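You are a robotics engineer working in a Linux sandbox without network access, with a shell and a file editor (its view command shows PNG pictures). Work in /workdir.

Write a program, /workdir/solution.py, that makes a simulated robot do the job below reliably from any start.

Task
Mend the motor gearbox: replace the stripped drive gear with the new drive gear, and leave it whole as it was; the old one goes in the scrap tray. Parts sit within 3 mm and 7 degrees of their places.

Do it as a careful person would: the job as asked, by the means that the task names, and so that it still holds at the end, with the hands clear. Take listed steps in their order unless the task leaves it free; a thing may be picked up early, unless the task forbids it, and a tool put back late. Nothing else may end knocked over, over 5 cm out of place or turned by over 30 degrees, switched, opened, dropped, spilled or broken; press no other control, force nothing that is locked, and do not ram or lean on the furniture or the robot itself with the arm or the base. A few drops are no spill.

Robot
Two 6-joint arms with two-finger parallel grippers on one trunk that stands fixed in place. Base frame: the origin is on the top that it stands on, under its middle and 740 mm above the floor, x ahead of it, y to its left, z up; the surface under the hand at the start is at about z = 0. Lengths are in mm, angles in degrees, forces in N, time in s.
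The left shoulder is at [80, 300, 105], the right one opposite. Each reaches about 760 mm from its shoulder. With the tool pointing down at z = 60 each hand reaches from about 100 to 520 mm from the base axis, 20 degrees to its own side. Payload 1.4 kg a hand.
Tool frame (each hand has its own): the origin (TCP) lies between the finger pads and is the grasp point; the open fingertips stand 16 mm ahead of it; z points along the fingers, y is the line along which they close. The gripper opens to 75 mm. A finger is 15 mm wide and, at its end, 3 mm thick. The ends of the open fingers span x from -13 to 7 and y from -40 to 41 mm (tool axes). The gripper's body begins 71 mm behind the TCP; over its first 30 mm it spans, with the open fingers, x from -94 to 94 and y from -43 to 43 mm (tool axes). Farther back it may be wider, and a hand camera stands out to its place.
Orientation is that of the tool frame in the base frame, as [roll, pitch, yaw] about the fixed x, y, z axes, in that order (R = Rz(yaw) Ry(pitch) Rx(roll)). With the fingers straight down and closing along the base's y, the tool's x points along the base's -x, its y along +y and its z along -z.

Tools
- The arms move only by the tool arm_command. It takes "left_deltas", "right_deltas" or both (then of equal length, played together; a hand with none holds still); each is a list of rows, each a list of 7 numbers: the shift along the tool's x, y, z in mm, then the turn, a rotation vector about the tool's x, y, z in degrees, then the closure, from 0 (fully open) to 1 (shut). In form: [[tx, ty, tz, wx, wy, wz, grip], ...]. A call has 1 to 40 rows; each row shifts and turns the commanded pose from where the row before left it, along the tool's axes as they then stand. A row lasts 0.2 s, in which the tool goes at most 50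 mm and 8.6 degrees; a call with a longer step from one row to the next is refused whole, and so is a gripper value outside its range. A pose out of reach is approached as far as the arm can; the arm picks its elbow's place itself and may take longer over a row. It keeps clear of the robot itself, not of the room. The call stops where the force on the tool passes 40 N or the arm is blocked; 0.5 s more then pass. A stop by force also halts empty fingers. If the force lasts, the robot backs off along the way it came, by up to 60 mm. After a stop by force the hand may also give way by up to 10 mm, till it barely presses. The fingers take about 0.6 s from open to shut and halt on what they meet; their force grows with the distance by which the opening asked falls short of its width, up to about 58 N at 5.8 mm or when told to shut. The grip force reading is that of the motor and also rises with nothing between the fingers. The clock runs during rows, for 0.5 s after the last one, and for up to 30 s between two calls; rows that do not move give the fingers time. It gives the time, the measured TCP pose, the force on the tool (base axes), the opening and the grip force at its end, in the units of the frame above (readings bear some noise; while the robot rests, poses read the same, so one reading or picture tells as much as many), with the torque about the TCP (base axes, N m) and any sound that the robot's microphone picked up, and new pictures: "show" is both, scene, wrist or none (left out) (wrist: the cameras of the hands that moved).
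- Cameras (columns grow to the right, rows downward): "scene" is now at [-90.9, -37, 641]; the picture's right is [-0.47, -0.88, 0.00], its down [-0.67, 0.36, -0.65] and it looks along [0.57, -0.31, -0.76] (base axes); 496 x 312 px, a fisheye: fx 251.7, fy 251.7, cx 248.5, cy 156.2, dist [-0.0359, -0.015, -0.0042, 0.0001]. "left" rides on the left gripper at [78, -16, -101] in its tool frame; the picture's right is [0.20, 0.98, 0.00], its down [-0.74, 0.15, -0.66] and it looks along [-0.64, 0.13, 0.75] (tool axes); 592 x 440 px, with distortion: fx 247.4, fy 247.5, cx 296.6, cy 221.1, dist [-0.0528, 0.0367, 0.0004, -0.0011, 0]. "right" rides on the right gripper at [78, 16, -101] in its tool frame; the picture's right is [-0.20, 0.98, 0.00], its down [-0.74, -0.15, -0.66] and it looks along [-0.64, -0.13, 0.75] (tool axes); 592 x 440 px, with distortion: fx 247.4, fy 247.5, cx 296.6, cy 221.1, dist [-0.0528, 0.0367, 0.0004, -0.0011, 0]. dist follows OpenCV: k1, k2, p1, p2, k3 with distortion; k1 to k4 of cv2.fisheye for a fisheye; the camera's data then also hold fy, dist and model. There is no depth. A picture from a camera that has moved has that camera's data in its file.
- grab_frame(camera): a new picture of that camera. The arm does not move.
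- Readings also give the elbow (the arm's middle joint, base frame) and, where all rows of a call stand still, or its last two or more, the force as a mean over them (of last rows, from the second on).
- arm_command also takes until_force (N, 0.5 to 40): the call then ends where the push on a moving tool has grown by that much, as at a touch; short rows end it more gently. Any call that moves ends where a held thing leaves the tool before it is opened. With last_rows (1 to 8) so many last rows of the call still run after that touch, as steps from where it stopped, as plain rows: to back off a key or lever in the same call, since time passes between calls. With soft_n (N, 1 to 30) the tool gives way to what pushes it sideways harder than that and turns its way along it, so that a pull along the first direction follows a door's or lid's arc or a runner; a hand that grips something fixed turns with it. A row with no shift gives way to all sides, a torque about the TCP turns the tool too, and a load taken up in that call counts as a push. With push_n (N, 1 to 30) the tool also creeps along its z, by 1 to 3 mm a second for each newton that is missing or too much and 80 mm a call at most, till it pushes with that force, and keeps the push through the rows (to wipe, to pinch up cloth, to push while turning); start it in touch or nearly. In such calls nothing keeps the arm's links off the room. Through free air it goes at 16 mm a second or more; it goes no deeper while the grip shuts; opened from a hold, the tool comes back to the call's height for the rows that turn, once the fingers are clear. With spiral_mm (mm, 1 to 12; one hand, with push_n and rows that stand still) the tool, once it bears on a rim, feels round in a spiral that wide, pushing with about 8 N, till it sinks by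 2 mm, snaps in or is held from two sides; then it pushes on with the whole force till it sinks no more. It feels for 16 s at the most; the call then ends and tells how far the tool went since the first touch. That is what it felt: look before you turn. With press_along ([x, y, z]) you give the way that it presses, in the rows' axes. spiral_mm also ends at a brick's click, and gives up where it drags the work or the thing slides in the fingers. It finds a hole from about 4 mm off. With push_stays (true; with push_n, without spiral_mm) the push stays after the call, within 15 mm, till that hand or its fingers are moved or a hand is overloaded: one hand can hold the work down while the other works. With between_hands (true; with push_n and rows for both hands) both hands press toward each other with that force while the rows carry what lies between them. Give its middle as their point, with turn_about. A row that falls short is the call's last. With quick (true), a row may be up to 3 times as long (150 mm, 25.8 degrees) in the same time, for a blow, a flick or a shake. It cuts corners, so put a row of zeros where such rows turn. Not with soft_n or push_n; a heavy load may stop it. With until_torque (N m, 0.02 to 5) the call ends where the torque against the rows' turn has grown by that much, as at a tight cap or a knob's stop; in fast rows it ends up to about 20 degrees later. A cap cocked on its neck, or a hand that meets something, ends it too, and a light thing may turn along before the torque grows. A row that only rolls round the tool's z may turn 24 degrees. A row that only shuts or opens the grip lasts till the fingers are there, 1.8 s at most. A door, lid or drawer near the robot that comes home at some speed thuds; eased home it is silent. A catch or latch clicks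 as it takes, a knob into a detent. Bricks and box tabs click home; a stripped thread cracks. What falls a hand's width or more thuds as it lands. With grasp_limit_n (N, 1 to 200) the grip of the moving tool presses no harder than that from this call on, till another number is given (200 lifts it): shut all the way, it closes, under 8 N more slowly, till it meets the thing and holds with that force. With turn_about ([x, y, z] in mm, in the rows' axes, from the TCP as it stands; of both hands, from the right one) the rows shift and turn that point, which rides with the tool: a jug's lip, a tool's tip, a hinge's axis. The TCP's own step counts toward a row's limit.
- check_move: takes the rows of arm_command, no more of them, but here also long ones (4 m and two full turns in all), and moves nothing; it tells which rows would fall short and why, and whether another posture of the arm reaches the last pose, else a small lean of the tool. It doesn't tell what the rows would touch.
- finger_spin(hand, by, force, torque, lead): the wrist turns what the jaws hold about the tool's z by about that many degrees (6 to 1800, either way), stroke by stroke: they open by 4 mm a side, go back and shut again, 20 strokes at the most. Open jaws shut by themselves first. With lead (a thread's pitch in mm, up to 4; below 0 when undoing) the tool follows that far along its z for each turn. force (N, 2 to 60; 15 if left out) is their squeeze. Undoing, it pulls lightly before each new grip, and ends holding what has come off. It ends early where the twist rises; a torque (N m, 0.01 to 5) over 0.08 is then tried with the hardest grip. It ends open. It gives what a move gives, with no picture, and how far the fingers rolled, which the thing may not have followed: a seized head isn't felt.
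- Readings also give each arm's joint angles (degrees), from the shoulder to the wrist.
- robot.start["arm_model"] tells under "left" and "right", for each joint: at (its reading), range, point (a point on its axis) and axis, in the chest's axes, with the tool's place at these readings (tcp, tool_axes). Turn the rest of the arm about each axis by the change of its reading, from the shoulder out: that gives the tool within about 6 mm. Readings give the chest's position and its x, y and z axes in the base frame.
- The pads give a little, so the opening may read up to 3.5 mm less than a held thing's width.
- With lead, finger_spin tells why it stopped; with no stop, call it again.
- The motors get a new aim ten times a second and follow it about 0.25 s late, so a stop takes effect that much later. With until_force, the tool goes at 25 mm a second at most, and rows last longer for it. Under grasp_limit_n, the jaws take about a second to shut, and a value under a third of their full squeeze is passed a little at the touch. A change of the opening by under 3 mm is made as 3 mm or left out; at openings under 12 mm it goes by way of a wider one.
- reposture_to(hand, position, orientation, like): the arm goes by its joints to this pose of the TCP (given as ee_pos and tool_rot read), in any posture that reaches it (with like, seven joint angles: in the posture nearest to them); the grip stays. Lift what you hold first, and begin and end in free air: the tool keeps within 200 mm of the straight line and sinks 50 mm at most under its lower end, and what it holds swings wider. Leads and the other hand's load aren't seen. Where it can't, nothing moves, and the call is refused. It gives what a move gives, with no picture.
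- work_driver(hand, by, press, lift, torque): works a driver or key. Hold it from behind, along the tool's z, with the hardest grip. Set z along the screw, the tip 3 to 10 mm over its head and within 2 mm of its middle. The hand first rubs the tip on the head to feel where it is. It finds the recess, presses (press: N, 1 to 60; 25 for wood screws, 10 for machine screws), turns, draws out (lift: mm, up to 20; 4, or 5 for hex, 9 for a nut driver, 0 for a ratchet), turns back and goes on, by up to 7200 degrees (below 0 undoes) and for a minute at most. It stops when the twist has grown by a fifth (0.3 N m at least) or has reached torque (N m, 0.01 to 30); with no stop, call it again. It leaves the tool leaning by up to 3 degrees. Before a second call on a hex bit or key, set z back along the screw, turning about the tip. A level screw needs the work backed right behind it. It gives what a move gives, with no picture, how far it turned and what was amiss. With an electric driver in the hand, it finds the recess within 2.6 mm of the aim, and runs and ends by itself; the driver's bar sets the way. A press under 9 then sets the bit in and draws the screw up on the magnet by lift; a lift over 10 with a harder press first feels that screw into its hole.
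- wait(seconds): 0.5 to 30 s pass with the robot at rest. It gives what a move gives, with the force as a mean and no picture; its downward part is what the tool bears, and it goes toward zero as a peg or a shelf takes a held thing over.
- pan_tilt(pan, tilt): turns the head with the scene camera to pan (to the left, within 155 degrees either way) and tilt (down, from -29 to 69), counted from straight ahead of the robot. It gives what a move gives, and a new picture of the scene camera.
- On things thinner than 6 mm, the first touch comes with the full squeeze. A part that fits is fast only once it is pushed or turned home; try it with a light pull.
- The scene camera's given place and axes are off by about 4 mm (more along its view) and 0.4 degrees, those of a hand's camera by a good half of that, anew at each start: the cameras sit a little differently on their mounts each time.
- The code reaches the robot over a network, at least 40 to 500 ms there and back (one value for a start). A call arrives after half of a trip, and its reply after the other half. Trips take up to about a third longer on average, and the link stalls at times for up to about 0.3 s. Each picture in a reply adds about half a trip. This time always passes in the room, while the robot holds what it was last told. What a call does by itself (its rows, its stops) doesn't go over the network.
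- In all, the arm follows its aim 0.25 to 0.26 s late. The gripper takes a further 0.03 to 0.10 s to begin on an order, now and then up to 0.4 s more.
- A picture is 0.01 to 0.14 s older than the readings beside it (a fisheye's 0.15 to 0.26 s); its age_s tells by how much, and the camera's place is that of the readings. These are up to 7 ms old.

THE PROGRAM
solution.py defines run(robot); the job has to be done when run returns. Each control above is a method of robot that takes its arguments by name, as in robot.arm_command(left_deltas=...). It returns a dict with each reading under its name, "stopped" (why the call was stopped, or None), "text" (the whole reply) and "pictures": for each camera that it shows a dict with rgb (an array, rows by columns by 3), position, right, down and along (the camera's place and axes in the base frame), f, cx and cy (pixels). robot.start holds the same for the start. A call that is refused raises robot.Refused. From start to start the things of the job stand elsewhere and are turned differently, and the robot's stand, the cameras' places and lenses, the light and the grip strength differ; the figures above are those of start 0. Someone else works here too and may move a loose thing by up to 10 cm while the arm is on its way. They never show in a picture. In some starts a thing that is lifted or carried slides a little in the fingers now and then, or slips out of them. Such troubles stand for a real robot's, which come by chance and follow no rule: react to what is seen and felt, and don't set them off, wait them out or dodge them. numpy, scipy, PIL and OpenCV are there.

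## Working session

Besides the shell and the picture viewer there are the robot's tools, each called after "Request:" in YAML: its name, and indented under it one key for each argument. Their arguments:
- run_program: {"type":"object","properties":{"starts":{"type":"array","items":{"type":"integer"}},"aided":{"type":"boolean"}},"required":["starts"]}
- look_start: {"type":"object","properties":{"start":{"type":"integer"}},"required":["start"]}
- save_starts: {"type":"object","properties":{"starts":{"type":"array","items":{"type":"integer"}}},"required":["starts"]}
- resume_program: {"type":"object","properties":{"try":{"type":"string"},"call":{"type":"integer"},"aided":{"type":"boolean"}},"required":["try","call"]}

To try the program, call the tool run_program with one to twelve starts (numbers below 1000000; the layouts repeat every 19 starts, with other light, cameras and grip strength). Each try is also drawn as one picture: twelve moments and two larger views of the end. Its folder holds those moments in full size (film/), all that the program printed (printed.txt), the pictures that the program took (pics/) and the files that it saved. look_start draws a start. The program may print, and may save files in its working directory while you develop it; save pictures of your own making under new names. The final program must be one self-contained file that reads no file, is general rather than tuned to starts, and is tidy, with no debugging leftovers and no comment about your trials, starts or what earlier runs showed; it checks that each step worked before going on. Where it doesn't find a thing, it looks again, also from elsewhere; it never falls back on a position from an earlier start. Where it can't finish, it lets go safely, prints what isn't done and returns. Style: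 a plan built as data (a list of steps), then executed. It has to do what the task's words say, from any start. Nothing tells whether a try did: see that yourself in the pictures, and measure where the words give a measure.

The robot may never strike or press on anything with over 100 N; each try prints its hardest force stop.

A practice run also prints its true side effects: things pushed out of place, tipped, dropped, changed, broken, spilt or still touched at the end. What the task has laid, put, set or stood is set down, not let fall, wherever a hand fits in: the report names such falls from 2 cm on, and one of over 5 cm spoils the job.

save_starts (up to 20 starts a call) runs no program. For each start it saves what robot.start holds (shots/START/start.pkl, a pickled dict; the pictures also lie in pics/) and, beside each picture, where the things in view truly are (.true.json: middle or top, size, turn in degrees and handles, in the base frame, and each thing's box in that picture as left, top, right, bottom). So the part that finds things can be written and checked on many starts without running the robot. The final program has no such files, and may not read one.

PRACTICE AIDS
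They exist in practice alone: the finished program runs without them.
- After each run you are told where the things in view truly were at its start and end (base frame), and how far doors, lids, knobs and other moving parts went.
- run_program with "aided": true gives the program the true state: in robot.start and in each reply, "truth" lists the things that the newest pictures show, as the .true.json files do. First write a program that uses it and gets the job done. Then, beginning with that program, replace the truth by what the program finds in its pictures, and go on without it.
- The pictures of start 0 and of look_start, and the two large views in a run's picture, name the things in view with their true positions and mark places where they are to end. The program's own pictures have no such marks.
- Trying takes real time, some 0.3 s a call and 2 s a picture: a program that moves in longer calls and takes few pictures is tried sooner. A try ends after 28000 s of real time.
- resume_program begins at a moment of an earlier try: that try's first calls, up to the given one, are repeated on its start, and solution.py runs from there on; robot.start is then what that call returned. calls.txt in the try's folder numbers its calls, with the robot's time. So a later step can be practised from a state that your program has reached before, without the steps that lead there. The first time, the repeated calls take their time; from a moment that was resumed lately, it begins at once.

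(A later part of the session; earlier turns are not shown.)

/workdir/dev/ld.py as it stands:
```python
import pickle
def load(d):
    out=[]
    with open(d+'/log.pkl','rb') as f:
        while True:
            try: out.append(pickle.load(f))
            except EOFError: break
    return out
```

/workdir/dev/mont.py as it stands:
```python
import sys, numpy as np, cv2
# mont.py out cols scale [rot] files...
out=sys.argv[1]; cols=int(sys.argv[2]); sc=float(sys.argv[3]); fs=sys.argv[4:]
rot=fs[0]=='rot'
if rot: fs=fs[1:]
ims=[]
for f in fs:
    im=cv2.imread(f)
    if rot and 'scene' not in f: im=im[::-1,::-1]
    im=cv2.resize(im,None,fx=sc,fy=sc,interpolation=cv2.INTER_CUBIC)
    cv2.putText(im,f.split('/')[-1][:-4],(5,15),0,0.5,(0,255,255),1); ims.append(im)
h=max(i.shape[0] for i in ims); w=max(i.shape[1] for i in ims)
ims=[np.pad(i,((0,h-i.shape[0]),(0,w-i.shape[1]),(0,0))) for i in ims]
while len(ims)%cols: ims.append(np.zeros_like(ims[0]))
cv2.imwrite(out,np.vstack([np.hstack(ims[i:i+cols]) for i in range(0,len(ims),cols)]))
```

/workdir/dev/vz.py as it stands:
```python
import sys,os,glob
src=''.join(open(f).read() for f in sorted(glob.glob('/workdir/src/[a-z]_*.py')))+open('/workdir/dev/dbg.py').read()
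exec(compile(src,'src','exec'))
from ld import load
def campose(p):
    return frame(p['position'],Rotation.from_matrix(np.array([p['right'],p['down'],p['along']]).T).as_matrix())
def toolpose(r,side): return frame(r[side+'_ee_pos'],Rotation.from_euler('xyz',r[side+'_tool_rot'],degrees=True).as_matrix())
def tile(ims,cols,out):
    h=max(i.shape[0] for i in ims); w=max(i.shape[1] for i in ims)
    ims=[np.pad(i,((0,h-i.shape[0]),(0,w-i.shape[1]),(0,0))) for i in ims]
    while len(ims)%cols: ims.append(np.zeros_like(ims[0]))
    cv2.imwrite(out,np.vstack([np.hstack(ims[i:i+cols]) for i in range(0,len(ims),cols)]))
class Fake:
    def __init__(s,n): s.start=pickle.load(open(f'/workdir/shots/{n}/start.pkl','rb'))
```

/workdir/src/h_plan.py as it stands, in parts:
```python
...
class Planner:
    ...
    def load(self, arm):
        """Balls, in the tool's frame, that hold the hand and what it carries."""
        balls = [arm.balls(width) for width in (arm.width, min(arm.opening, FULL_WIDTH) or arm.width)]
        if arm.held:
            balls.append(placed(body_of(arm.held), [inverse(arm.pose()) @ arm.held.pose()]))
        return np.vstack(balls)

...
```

```bash
cd /workdir; cut -c1-250 runs/008_start4/notes.txt
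```

```text
>> find_mount #0
<< find_mount True 1s
>> find_mount #0
<< find_mount True 1s
>> park left #0
  #1 arm_command 18 {} t 5.4 left [183.0, 516.7, 224.6] F [0.3, 0.1, 0.7] w 75.1 0.0  
>> park right #1
  #2 arm_command 18 {} t 9.9 right [206.7, -438.7, 215.9] F [13.9, 22.7, 0.1] w 72.7 0.2  
  #3 pan_tilt 0 {'pan': 10.356226374475115, 'tilt': 55.38245873897069} t 11.5 left [183.0, 516.6, 224.4] F [-0.3, 0.9, 0.2] w 75.1 0.0  
  #4 grab_frame 0 {'camera': 'scene'} t None left None F None w None None  
>> find case #4
>> locate case #4
LOOK 4 head 0.7s case 0.88 cover 0.60 coil 0.63 moved [-1.9 -0.8  2.8 -0.1  0.1 -0.1]  
<< locate (True, array([259.,  95.,  -0.]), -62) 20s
>> find board #4
>> locate board #4
LOOK 4 head 1.0s case 0.88 cover 0.65 coil 0.65 board 0.68 rest 0.72 moved [-1.4 -0.6  2.4  0.1 -0.1 -0. ]  
<< locate (True, array([342., 397.,  -0.]), -88) 10s
>> find spares #4
>> locate spares #4
LOOK 4 head 0.5s case 0.87 cover 0.67 coil 0.65 new gear 0.98 board 0.69 rest 0.72 spares 0.69 moved [-1.1  0.1  0.8  0.   0.  -0.1]  
<< locate (True, array([360., -62.,   0.]), -89) 9s
>> find tray #4
>> locate tray #4
LOOK 4 head 0.5s case 0.86 cover 0.69 coil 0.65 new gear 0.97 board 0.69 rest 0.72 spares 0.69 tray 0.95 moved [-0.7  0.5  0.2  0.1  0.  -0. ]  
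<< locate (True, array([ 371., -209.,    0.]), 77) 4s
>> survey tray #4
>> park left #4
  #5 arm_command 21 {'show': 'wrist'} t 47.0 right [397.2, -258.0, 133.3] F [-1.1, -0.3, -0.2] w 75.1 0.2  
LOOK 5 right 0.4s new gear 0.41 spares 0.96 tray 0.84 moved [-2.4 -1.1  4.4 -0.8 -2.3 -1. ]  
>> park left #5
  #6 arm_command 13 {'show': 'wrist'} t 51.0 right [346.9, -202.1, 127.5] F [-0.3, -0.7, -1.8] w 75.1 0.0  
LOOK 6 right 0.5s new gear 0.61 spares 0.99 tray 0.87 moved [ 0.3 -0.9  0.   0.1 -0.2 -0. ]  
>> survey board #6
>> park right #6
  #7 arm_command 18 {} t 56.1 right [219.7, -437.8, 215.5] F [16.0, 27.6, -1.4] w 72.2 0.1  
  #8 arm_command 13 {'show': 'wrist'} t 59.6 left [318.8, 383.1, 130.9] F [0.0, -0.9, -0.1] w 75.1 0.0  
LOOK 8 left 0.5s board 1.00 rest 0.92 moved [-2.3  3.5  1.2  2.  -3.4 -2.3]  
>> park right #8
  #9 arm_command 13 {'show': 'wrist'} t 63.7 left [314.9, 397.9, 128.5] F [-0.9, -0.6, 0.3] w 75.1 0.0  
LOOK 9 left 0.5s board 1.00 rest 0.94 moved [ 0.1  0.4 -0.2  0.  -0.  -0.2]  
>> survey case #9
>> park right #9
  #10 arm_command 18 {'show': 'wrist'} t 69.2 left [186.2, 147.7, 169.8] F [0.3, -0.8, 1.8] w 75.1 0.1  
LOOK 10 left 1.2s case 0.93 cover 0.78 coil 0.74 board 1.00 rest 0.86 spares 1.00 tray 0.92 moved [-0.3 -1.8  0.1  0.3 -0.7  0.1]  
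>> park right #10
  #11 arm_command 13 {'show': 'wrist'} t 74.0 left [243.6, 152.5, 167.5] F [-0.6, 0.9, -0.4] w 75.1 0.1  
LOOK 11 left 1.3s case 0.88 cover 0.90 coil 0.76 board 0.83 spares 0.81 moved [ 0.6  0.8  0.2  0.2 -0.2  0.1]  
>> move coil board #11
>> take left coil #11
>> park right #11
  #12 arm_command 12 {'show': 'wrist'} t 78.8 left [264.3, 105.2, 237.8] F [-0.1, 0.4, -0.3] w 72.0 0.0  
LOOK 12 left 1.3s cover 0.39 coil 0.58 armature 0.96 new gear 0.86 spares 0.97 tray 0.96 moved [ 0.9 -0.4 -0.2  0.2 -0.1 -0.1]  ERR case[ 0.6 -0.8  0. ] t0/0.0 coil[ 1.  -0.4  0. ] t0/0.0
>> settle left 3 coil #12
<< settle [-0.8  0.2  0.2  0.2  0.2 -0.5] 0s
>> settle left 1.3 coil #12
  #13 arm_command 11 {'show': 'wrist'} t 83.2 left [264.2, 104.0, 139.6] F [1.2, -1.1, 0.7] w 72.0 0.0  
LOOK 13 left 1.0s case 0.68 cover 0.74 coil 0.84 new gear 0.86 spares 0.97 tray 0.91 moved [-0.6  0.7 -0.4 -0.   0.1  0.1]  ERR case[ 0.6 -0.8  0. ] t0/0.0 coil[ 0.9 -0.4  0. ] t0/0.0
<< settle [-1.   0.1 -0.3 -0.4  0.   0.4] 1s
  #14 arm_command 4 {'show': 'wrist'} t 86.0 left [264.6, 104.5, 139.6] F [0.6, -0.5, 0.1] w 54.5 55.2  
  #15 arm_command 14 {'show': 'wrist'} t 89.7 left [263.1, 107.4, 234.4] F [-0.5, -0.4, -5.0] w 54.5 54.9  
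LOOK 15 left 2.6s cover 0.58 coil 0.73 armature 0.76 new gear 0.82 spares 0.99 tray 0.98 moved [ 0.3  0.2 -0.4  0.2 -0.1 -0.2] held [ 0.1 -0.  -0.  -0.2  0.2  0. ] ERR case[ 0.5 -0.9  0. ] t0/0.0 coil[ 1.3 -1.5 -0.3] t1/0.9
>> put left board #15
>> park right #15
  #16 arm_command 24 {'show': 'wrist'} t 100.4 left [310.2, 449.9, 86.1] F [0.6, -0.3, -3.7] w 54.5 54.8  
LOOK 16 left 1.4s coil 0.80 board 0.96 rest 0.90 moved [-0.2 -0.8 -1.  -0.3  0.2 -0.2] held [ 0.   0.1  0.  -0.1  0.2 -0. ] ERR coil[ 2.1 -0.7 -0.5] t0/0.7 board[ 0.6 -0.9 -0. ] t0/0.0
>> settle left 3 board coil #16
  #17 arm_command 6 {'show': 'wrist'} t 104.0 left [309.8, 451.0, 45.8] F [0.0, -0.2, -3.8] w 54.5 54.9  
LOOK 17 left 1.2s coil 0.72 board 1.00 rest 0.93 moved [-0.3 -0.8 -0.  -0.1  0.1 -0.1] held [-0.1  0.1  0.2 -0.1 -0.1 -0. ] ERR coil[ 1.4 -0.8 -0. ] t0/0.2 board[ 0.6 -0.9 -0. ] t0/0.0
<< settle [-1.1  0.2 -1.   0.2  0.1 -0.1] 1s
>> lower left True #17
  #18 arm_command 5 {'show': 'wrist'} t 107.1 left [310.8, 450.3, 38.6] F [-0.8, -0.9, 3.3] w 54.5 55.2  
LOOK 18 left 0.9s coil 0.78 board 1.00 rest 0.94 moved [ 0.   0.4  0.4  0.1 -0.   0. ] held [-0.1  0.1  0.2 -0.1 -0.1 -0. ] ERR coil[ 1.4 -1.2  0.2] t0/0.1 board[ 0.6 -0.9 -0. ] t0/0.0
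<< lower [-0.1 -0.2  0.2 -0.1  0.   0.1] 1s
  #19 arm_command 4 {} t 109.8 left [311.6, 450.9, 39.0] F [0.0, 1.1, -0.2] w 72.5 0.0  
  #20 arm_command 7 {'show': 'wrist'} t 112.0 left [312.7, 450.9, 86.7] F [-0.5, -1.2, -0.7] w 72.5 0.0  
LOOK 20 left 0.5s coil 0.70 board 0.92 rest 0.89 moved [-0.1 -0.1 -0.2 -0.   0.1 -0.1]  ERR coil[ 1.8 -1.   0. ] t0/0.0 board[ 0.7 -0.9 -0. ] t0/0.0
>> move armature rest #20
>> take left armature #20
>> park right #20
  #21 arm_command 24 {'show': 'wrist'} t 119.1 left [264.7, 104.1, 219.8] F [-0.1, -0.1, 0.4] w 52.6 0.0  
LOOK 21 left 0.9s cover 0.73 armature 0.77 new gear 0.80 spares 0.95 tray 0.97 moved [ 0.8  0.2  0.3  0.1 -0.2 -0. ]  ERR case[ 0.6 -0.9  0. ] t0/0.0 armature[ 0.8 -1.3 -0.2] t0/0.1
>> settle left 3 armature #21
<< settle [-0.5 -0.4  0.9 -0.3 -0.1 -0.2] 0s
>> settle left 1.3 armature #21
  #22 arm_command 10 {'show': 'wrist'} t 123.0 left [265.5, 104.0, 142.2] F [0.2, -0.2, 0.2] w 52.6 0.1  
LOOK 22 left 1.2s case 0.87 cover 0.89 armature 0.94 new gear 0.85 spares 0.93 tray 0.95 moved [-0.4 -0.4  0.1 -0.1  0.1 -0. ]  ERR case[ 0.6 -1.   0. ] t0/0.0 armature[ 0.7 -1.2 -0.3] t0/0.1
<< settle [-0.2 -0.2 -0.6 -0.   0.   0.5] 1s
  #23 arm_command 4 {'show': 'wrist'} t 126.0 left [265.7, 104.1, 142.2] F [0.0, 0.5, 0.2] w 34.2 54.8  
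  #24 arm_command 12 {'show': 'wrist'} t 129.3 left [265.0, 106.6, 215.9] F [-0.2, 0.0, -4.0] w 34.2 54.9  
LOOK 24 left 2.4s case 0.91 cover 0.74 armature 0.92 new gear 0.80 board 0.79 spares 0.96 tray 0.95 moved [ 0.4  0.2 -0.2  0.1 -0.1 -0.1] held [-0.3  0.   0.1 -0.   0.2  0. ] ERR case[ 0.6 -1.   0. ] t0/0.0 armature[ 0.8 -0.6 -0.8] t1/1.2
>> put left rest #24
>> park right #24
  #25 arm_command 18 {'show': 'wrist'} t 136.7 left [401.4, 394.8, 170.7] F [1.5, -0.1, -2.2] w 34.2 54.8  
LOOK 25 left 1.4s coil 0.87 armature 0.91 board 0.98 rest 0.80 moved [-0.5 -0.4 -0.2  0.1  0.2 -0.1] held [-0.3  0.   0.1 -0.   0.1  0. ] ERR armature[ 1.4 -1.4 -0.2] t1/0.8 board[ 0.8 -1.  -0. ] t0/0.0
>> settle left 0.9 rest armature #25
  #26 arm_command 4 {'show': 'wrist'} t 140.0 left [402.0, 393.0, 154.3] F [0.5, 0.7, -3.4] w 34.2 55.2  
LOOK 26 left 1.2s coil 0.79 armature 0.89 board 0.98 rest 0.78 moved [-0.5  0.5  0.1 -0.1  0.1  0.2] held [-0.3  0.   0.2 -0.   0.1  0. ] ERR armature[ 0.9 -1.  -0.1] t0/0.1 board[ 0.8 -1.  -0. ] t0/0.0
  #27 arm_command 1 {'show': 'wrist'} t 142.3 left [403.2, 393.6, 156.5] F [-0.5, -1.2, -3.5] w 34.2 54.7  
LOOK 27 left 1.0s coil 0.72 armature 0.91 board 1.00 rest 0.82 moved [ 0.  -0.2 -0.1  0.   0.  -0.1] held [-0.3  0.   0.1 -0.1  0.1  0. ] ERR armature[ 1.3 -1.5  0. ] t1/0.3 board[ 0.8 -1.  -0. ] t0/0.0
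  #28 arm_command 2 {'show': 'wrist'} t 144.6 left [403.1, 393.3, 155.4] F [-0.6, -0.1, -2.7] w 34.2 55.5  
LOOK 28 left 0.9s coil 0.70 armature 0.90 board 0.99 rest 0.82 moved [ 0.2  0.3  0.2  0.  -0.   0. ] held [-0.3  0.1  0.1 -0.1  0.2  0. ] ERR armature[ 1.4 -1.5  0.1] t1/0.3 board[ 0.8 -1.1 -0. ] t0/0.0
  #29 arm_command 1 {'show': 'wrist'} t 146.6 left [401.6, 392.6, 152.4] F [0.9, 0.2, -2.3] w 34.2 54.7  
LOOK 29 left 0.9s coil 0.71 armature 0.88 board 0.99 rest 0.82 moved [-0.1  0.1 -0.1 -0.   0.   0. ] held [-0.3  0.   0.1 -0.   0.1  0. ] ERR armature[ 1.7 -1.2 -0.1] t0/0.1 board[ 0.8 -1.1 -0. ] t0/0.0
<< settle [-0.8 -0.6 -1.4 -0.   0.1 -0.1] 4s
>> lower left #29
  #30 arm_command 4 {'show': 'wrist'} t 149.3 left [402.4, 393.0, 141.3] F [0.3, 0.8, -3.5] w 34.2 54.9  
LOOK 30 left 1.8s coil 0.56 armature 0.90 board 0.97 rest 0.79 moved [-0.1 -0.1  0.2 -0.   0.  -0. ] held [-0.3  0.   0.1 -0.   0.1  0. ] ERR armature[ 1.4 -0.9 -0.1] t0/0.1 board[ 0.9 -1.1 -0. ] t0/0.0
<< lower [-0.1 -0.4  2.2 -0.   0.1 -0.1] 2s
>> lower left #30
  #31 arm_command 4 {'show': 'wrist'} t 152.8 left [402.2, 393.5, 125.4] F [1.6, -0.8, -2.0] w 34.2 54.9  
LOOK 31 left 2.0s coil 0.56 armature 0.86 board 1.00 rest 0.79 moved [ 0.1 -0.4 -0.1 -0.   0.  -0.1] held [-0.3  0.   0.1 -0.1  0.1  0. ] ERR armature[ 1.4 -1.  -0.1] t0/0.1 board[ 0.8 -1.  -0. ] t0/0.0
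<< lower [-0.1 -0.5 -0.8 -0.1  0.1 -0. ] 2s
>> lower left #31
  #32 arm_command 3 {'show': 'wrist'} t 156.3 left [402.5, 394.0, 118.7] F [1.2, -0.9, -2.4] w 34.2 54.6  
LOOK 32 left 1.5s coil 0.57 armature 0.85 board 0.99 rest 0.73 moved [-0.1 -0.3 -0.1 -0.   0.  -0. ] held [-0.3  0.1  0.1 -0.1  0.1  0. ] ERR armature[ 1.7 -0.9 -0.9] t0/0.0 board[ 0.8 -1.  -0. ] t0/0.0
<< lower [ 0.2 -0.3  0.3 -0.  -0.  -0.1] 2s
>> lower left True #32
  #33 arm_command 8 {'show': 'wrist'} t 160.4 left [402.4, 394.2, 95.9] F [-0.1, 0.1, 3.6] w 34.2 54.2  
LOOK 33 left 1.8s coil 0.61 armature 0.91 board 1.00 rest 0.76 moved [ 0.1 -0.   0.3  0.  -0.   0. ] held [-0.4  0.   0.1 -0.1  0.2  0. ] ERR armature[ 1.7 -0.9 -0.3] t0/0.1 board[ 0.8 -1.  -0. ] t0/0.0
<< lower [ 0.2 -0.3  0.4 -0.1  0.1 -0. ] 2s
  #34 arm_command 4 {} t 163.9 left [402.6, 393.8, 96.0] F [-0.1, -0.5, 0.6] w 52.2 0.0  
  #35 arm_command 9 {'show': 'wrist'} t 166.5 left [403.2, 393.0, 173.9] F [-1.3, -0.9, -1.4] w 52.2 0.1  
LOOK 35 left 0.6s coil 1.00 armature 0.79 board 1.00 rest 0.60 moved [-0.3  0.4 -0.2  0.   0.1  0. ]  ERR armature[ 2.  -0.7 -0.6] t0/0.3 board[ 0.9 -1.  -0. ] t0/0.0
>> move cover board #35
>> take left cover #35
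>> park right #35
  #36 arm_command 21 {'show': 'wrist'} t 172.6 left [262.2, 112.7, 141.1] F [0.2, -1.1, -0.2] w 73.3 0.0  
LOOK 36 left 0.8s case 0.76 cover 0.85 new gear 0.81 spares 0.96 moved [ 1.3  0.1  0.2 -0.  -0.2  0.1]  ERR case[ 0.7 -1.   0. ] t0/0.0 cover[ 0.7 -0.9 -0.2] t0/0.0
>> settle left 3 cover #36
<< settle [ 1.8 -0.9 -0.5 -0.  -0.3  0.1] 0s
>> settle left 1.3 cover #36
  #37 arm_command 8 {'show': 'wrist'} t 176.1 left [260.9, 112.6, 87.6] F [0.7, 0.3, 0.1] w 73.3 0.0  
LOOK 37 left 0.5s case 0.79 cover 0.85 moved [ 0.8 -0.1  0.  -0.1 -0.1  0. ]  ERR case[ 0.7 -1.   0. ] t0/0.0 cover[ 0.7 -1.  -0.2] t0/0.0
  #38 arm_command 1 {'show': 'wrist'} t 177.7 left [259.6, 114.1, 86.0] F [-0.3, 0.4, 0.1] w 73.3 0.0  
LOOK 38 left 0.3s case 0.80 cover 0.87 moved [-0.  -0.1 -0.1 -0.  -0.  -0. ]  ERR case[ 0.7 -1.   0. ] t0/0.0 cover[ 0.7 -0.9 -0.2] t0/0.0
  #39 arm_command 1 {'show': 'wrist'} t 179.2 left [260.0, 112.9, 87.5] F [-0.2, -0.3, 0.6] w 73.3 0.1  
LOOK 39 left 0.4s case 0.78 cover 0.88 moved [-0.   0.  -0.1  0.1 -0.1 -0. ]  ERR case[ 0.7 -1.   0. ] t0/0.0 cover[ 0.7 -0.9 -0.2] t0/0.0
<< settle [-0.2 -0.4  0.4 -0.1  0.2 -0.1] 1s
  #40 arm_command 4 {'show': 'wrist'} t 181.3 left [260.4, 113.0, 87.4] F [-1.3, -0.4, -0.4] w 55.6 55.2  
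  #41 arm_command 9 {'show': 'wrist'} t 184.1 left [260.0, 115.0, 141.0] F [-0.6, -0.2, -2.6] w 55.6 55.2  
LOOK 41 left 2.2s case 0.61 cover 0.83 ratchet 0.79 old gear 0.44 moved [ 0.2 -0.6  0.2 -0.1 -0.1 -0. ] held [ 0.3  0.1 -0.  -0.1 -0.2 -0. ] ERR case[ 0.7 -1.   0. ] t0/0.0 cover[ 1.2 -1.  -0.6] t0/0.3
>> put left board #41
>> park right #41
  #42 arm_command 17 {'show': 'wrist'} t 189.7 left [328.0, 215.5, 146.9] F [1.2, -0.1, -0.7] w 0.0 42.0 stopped in row 8 (left hand): the held thing left the tool; the commanded pose is now the measured one ["left joints allow a turn about the tool'
!! put left board the left hand was stopped: stopped in row 8 (left hand): the held thing left the tool; the commanded pose is now the measured one
!! move cover board the left hand was stopped: stopped in row 8 (left hand): the held thing left the tool; the commanded pose is now the measured one
```

View /workdir/runs/008_start4/film.png

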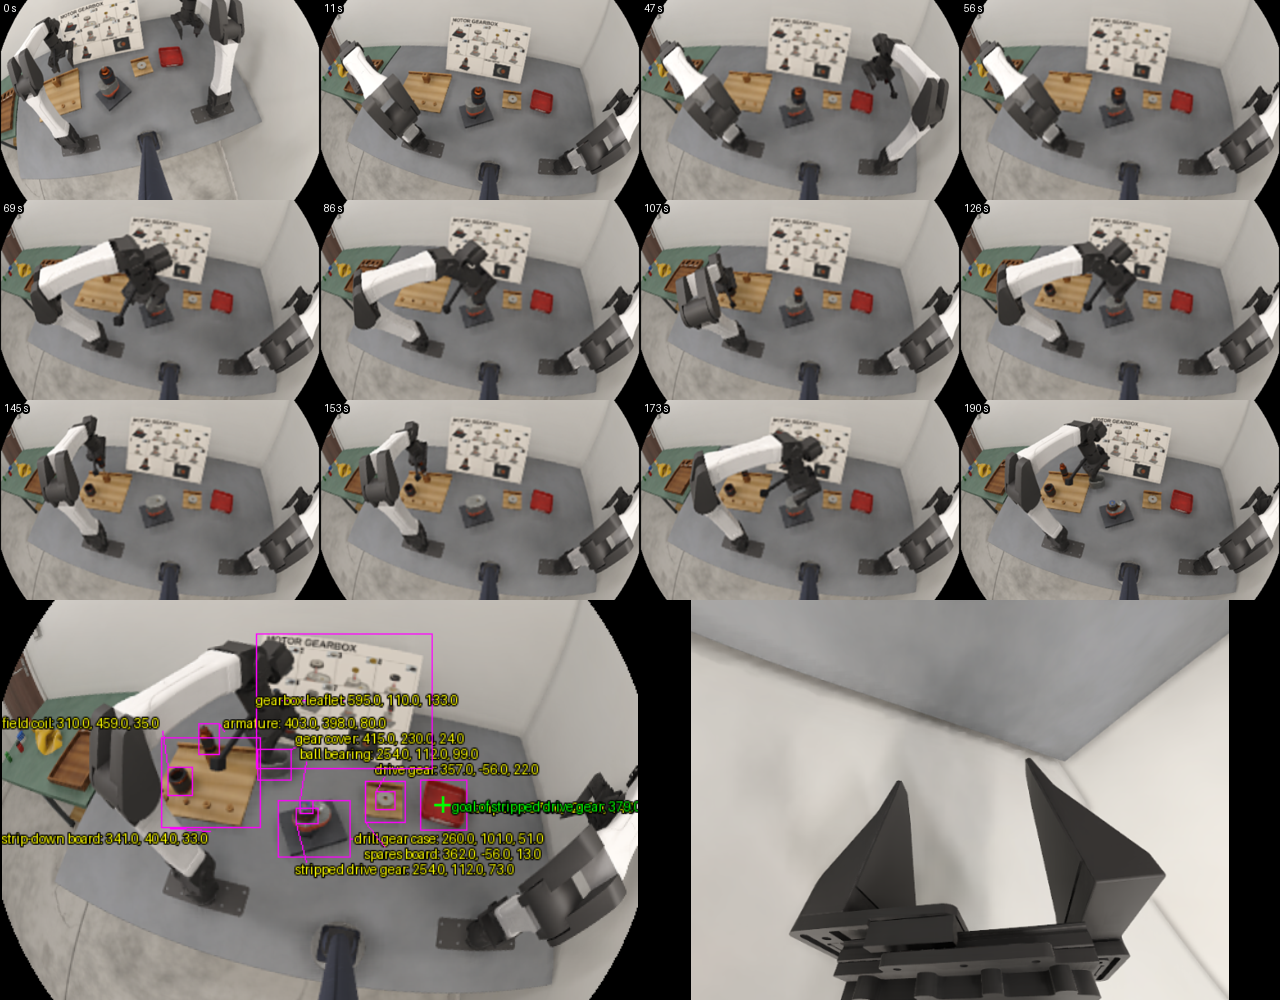

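```bash
cd /workdir; sed -n 1,12p runs/008_start2/notes.txt | cut -c1-200; tail -22 runs/008_start2/notes.txt | cut -c1-250; ls runs/008_start4/film runs/008_start4/pics | head -40; tail -3 runs/008_start4/calls.txt | cut -c1-600; cd dev; python - <<'E'
from vz import *
L=load('/workdir/runs/008_start4')
print(L[-1][1]['truth']['gear cover'])
E
```

```text
>> find_mount #0
<< find_mount True 0s
>> find_mount #0
<< find_mount True 0s
>> park left #0
  #1 arm_command 18 {} t 5.0 left [184.3, 516.7, 224.3] F [1.0, 0.6, 1.6] w 74.9 0.2  
>> park right #1
  #2 arm_command 18 {} t 9.3 right [184.6, -516.3, 225.0] F [0.8, -0.9, 0.3] w 74.9 0.2  
  #3 pan_tilt 0 {'pan': 6.433599540600349, 'tilt': 56.79005550004736} t 10.5 left [184.1, 516.7, 224.2] F [-0.5, 0.2, 0.5] w 74.9 0.1  
  #4 grab_frame 0 {'camera': 'scene'} t None left None F None w None None  
>> find case #4
>> locate case #4
  #69 arm_command 5 {'show': 'wrist'} t 304.6 left [229.6, 359.7, 24.3] F [1.9, 0.2, 4.9] w 18.7 55.1  
LOOK 69 left 2.4s cover 0.46 bearing 0.76 spacer 0.69 board 1.00 rest 0.99 moved [ 0.2 -0.   0.1  0.  -0.  -0. ] held [ 0.2  0.1  0.2 -0.  -0.   0. ] ERR spacer[ 4.   2.  -0.3] t0/0.2 board[ 4.1  1.1 -0. ] t0/0.0
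<< lower [-0.6 -0.5  0.2 -0.1  0.2 -0.1] 2s
  #70 arm_command 4 {} t 308.4 left [226.9, 361.9, 25.0] F [-1.0, 0.9, 1.3] w 37.8 0.1  
  #71 arm_command 6 {'show': 'wrist'} t 310.2 left [226.4, 362.8, 54.6] F [0.1, 0.2, -0.7] w 37.8 0.1  
LOOK 71 left 0.9s cover 0.70 coil 0.88 bearing 0.75 ratchet 0.78 spacer 0.80 board 0.97 rest 0.99 moved [ 0.2 -0.4  0.2 -0.1 -0.  -0. ]  ERR spacer[ 3.8  2.3 -0.4] t0/0.0 board[ 4.1  1.1 -0. ] t0/0.0
>> move old gear tray #71
>> take right old gear #71
>> park left #71
  #72 arm_command 13 {} t 314.7 left [180.2, 503.7, 218.5] F [0.3, 0.1, -0.3] w 37.8 0.1  
  #73 arm_command 29 {'show': 'wrist'} t 321.4 right [219.3, 61.6, 131.1] F [0.8, 1.9, 0.5] w 60.1 0.2  
LOOK 73 right 2.3s case 0.54 cover 0.91 old gear 0.50 board 0.97 spares 1.00 moved [ 0.8 -1.8 -0.  -0.4 -0.2  0. ]  ERR case[2.5 2.2 0. ] t0/0.0 old gear[3.  2.1 0.1] t0/0.0
>> settle right 3 old gear #73
  #74 arm_command 2 {'show': 'wrist'} t 324.7 right [219.7, 65.4, 132.8] F [-0.8, -0.8, -0.4] w 60.1 0.1  
LOOK 74 right 1.8s case 0.53 cover 0.99 old gear 0.54 board 0.98 spares 0.95 moved [ 0.4 -0.2  0.1 -0.  -0.   0. ]  ERR case[2.4 2.3 0. ] t0/0.0 old gear[3.  2.2 0.1] t0/0.0
<< settle [ 1.4  0.8  0.1  0.2 -0.3 -0.1] 2s
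>> settle right 1.3 old gear #74
  #75 arm_command 7 {'show': 'wrist'} t 328.6 right [218.1, 63.3, 82.4] F [0.5, 1.0, 1.1] w 60.1 0.0  
LOOK 75 right 1.9s case 0.55 old gear 0.40 board 1.00 moved [-0.7 -0.4 -0.4 -0.  -0.  -0. ]  ERR case[2.3 2.4 0.1] t0/0.0 old gear[2.8 2.3 0.1] t0/0.0
!! settle right 1.3 old gear the old gear is not where it was
!! take right old gear the old gear is not where it was
!! move old gear tray the old gear is not where it was
runs/008_start4/film:
00_0s.png
01_11s.png
02_47s.png
03_56s.png
04_69s.png
05_86s.png
06_107s.png
07_126s.png
08_145s.png
09_153s.png
10_173s.png
11_190s.png

runs/008_start4/pics:
000_left.json
000_left.png
000_right.json
000_right.png
000_scene.json
000_scene.png
004_scene.json
004_scene.png
005_scene.json
005_scene.png
006_right.json
006_right.png
008_right.json
008_right.png
011_left.json
011_left.png
012_left.json
012_left.png
014_left.json
014_left.png
016_left.json
016_left.png
017_left.json
017_left.png
019_left.json
40 181.3 s arm_command
41 184.1 s arm_command
42 189.7 s arm_command
{'name': 'gear cover', 'centre': [259.0, 102.0, 140.0], 'size': [79.0, 56.0, 48.0], 'yaw': -61.0, 'tilt': 0, 'foot_top_z': [116.0, 164.0]}
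```

```bash
cd /workdir; cat dev/ld.py dev/crop.py; python dev/mont.py /tmp/m.png 2 1.5 runs/008_start2/pics/*scene*.png runs/008_start4/pics/*scene*.png; ls runs/008_start2/pics/*scene*
```

```text
import pickle
def load(d):
    out=[]
    with open(d+'/log.pkl','rb') as f:
        while True:
            try: out.append(pickle.load(f))
            except EOFError: break
    return out
import sys, numpy as np, cv2
# crop.py out scale gamma file:x0,y0,x1,y1 ...   (coordinates in the upright picture)
out=sys.argv[1]; sc=float(sys.argv[2]); g=float(sys.argv[3]); ims=[]
for a in sys.argv[4:]:
    f,b=a.split(':'); x0,y0,x1,y1=map(int,b.split(','))
    im=cv2.imread(f)
    if 'scene' not in f: im=im[::-1,::-1]
    im=cv2.resize(im[y0:y1,x0:x1],None,fx=sc,fy=sc,interpolation=cv2.INTER_CUBIC)
    ims.append((255*(im/255.)**g).astype(np.uint8))
h=max(i.shape[0] for i in ims)
cv2.imwrite(out,np.hstack([np.pad(i,((0,h-i.shape[0]),(0,4),(0,0))) for i in ims]))
runs/008_start2/pics/000_scene.json
runs/008_start2/pics/000_scene.png
runs/008_start2/pics/004_scene.json
runs/008_start2/pics/004_scene.png
runs/008_start2/pics/005_scene.json
runs/008_start2/pics/005_scene.png
```

```bash
cd /workdir; python dev/mont.py /tmp/m.png 3 1 shots/{0,1,2,3,4,5,6,7,8,9,10,11}/pics/000_scene.png; python dev/mont.py /tmp/m2.png 2 0.6 runs/008_start2/v073.jpg runs/008_start2/v075.jpg runs/008_start2/v069.jpg runs/008_start2/v004h.jpg; python - <<'E'
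import cv2
im=cv2.imread('/workdir/runs/008_start4/film/11_190s.png'); print(im.shape)
cv2.imwrite('/tmp/m3.png',cv2.resize(im[90:220,120:320],None,fx=5,fy=5,interpolation=cv2.INTER_CUBIC))
E
```

```text
(400, 640, 3)
```

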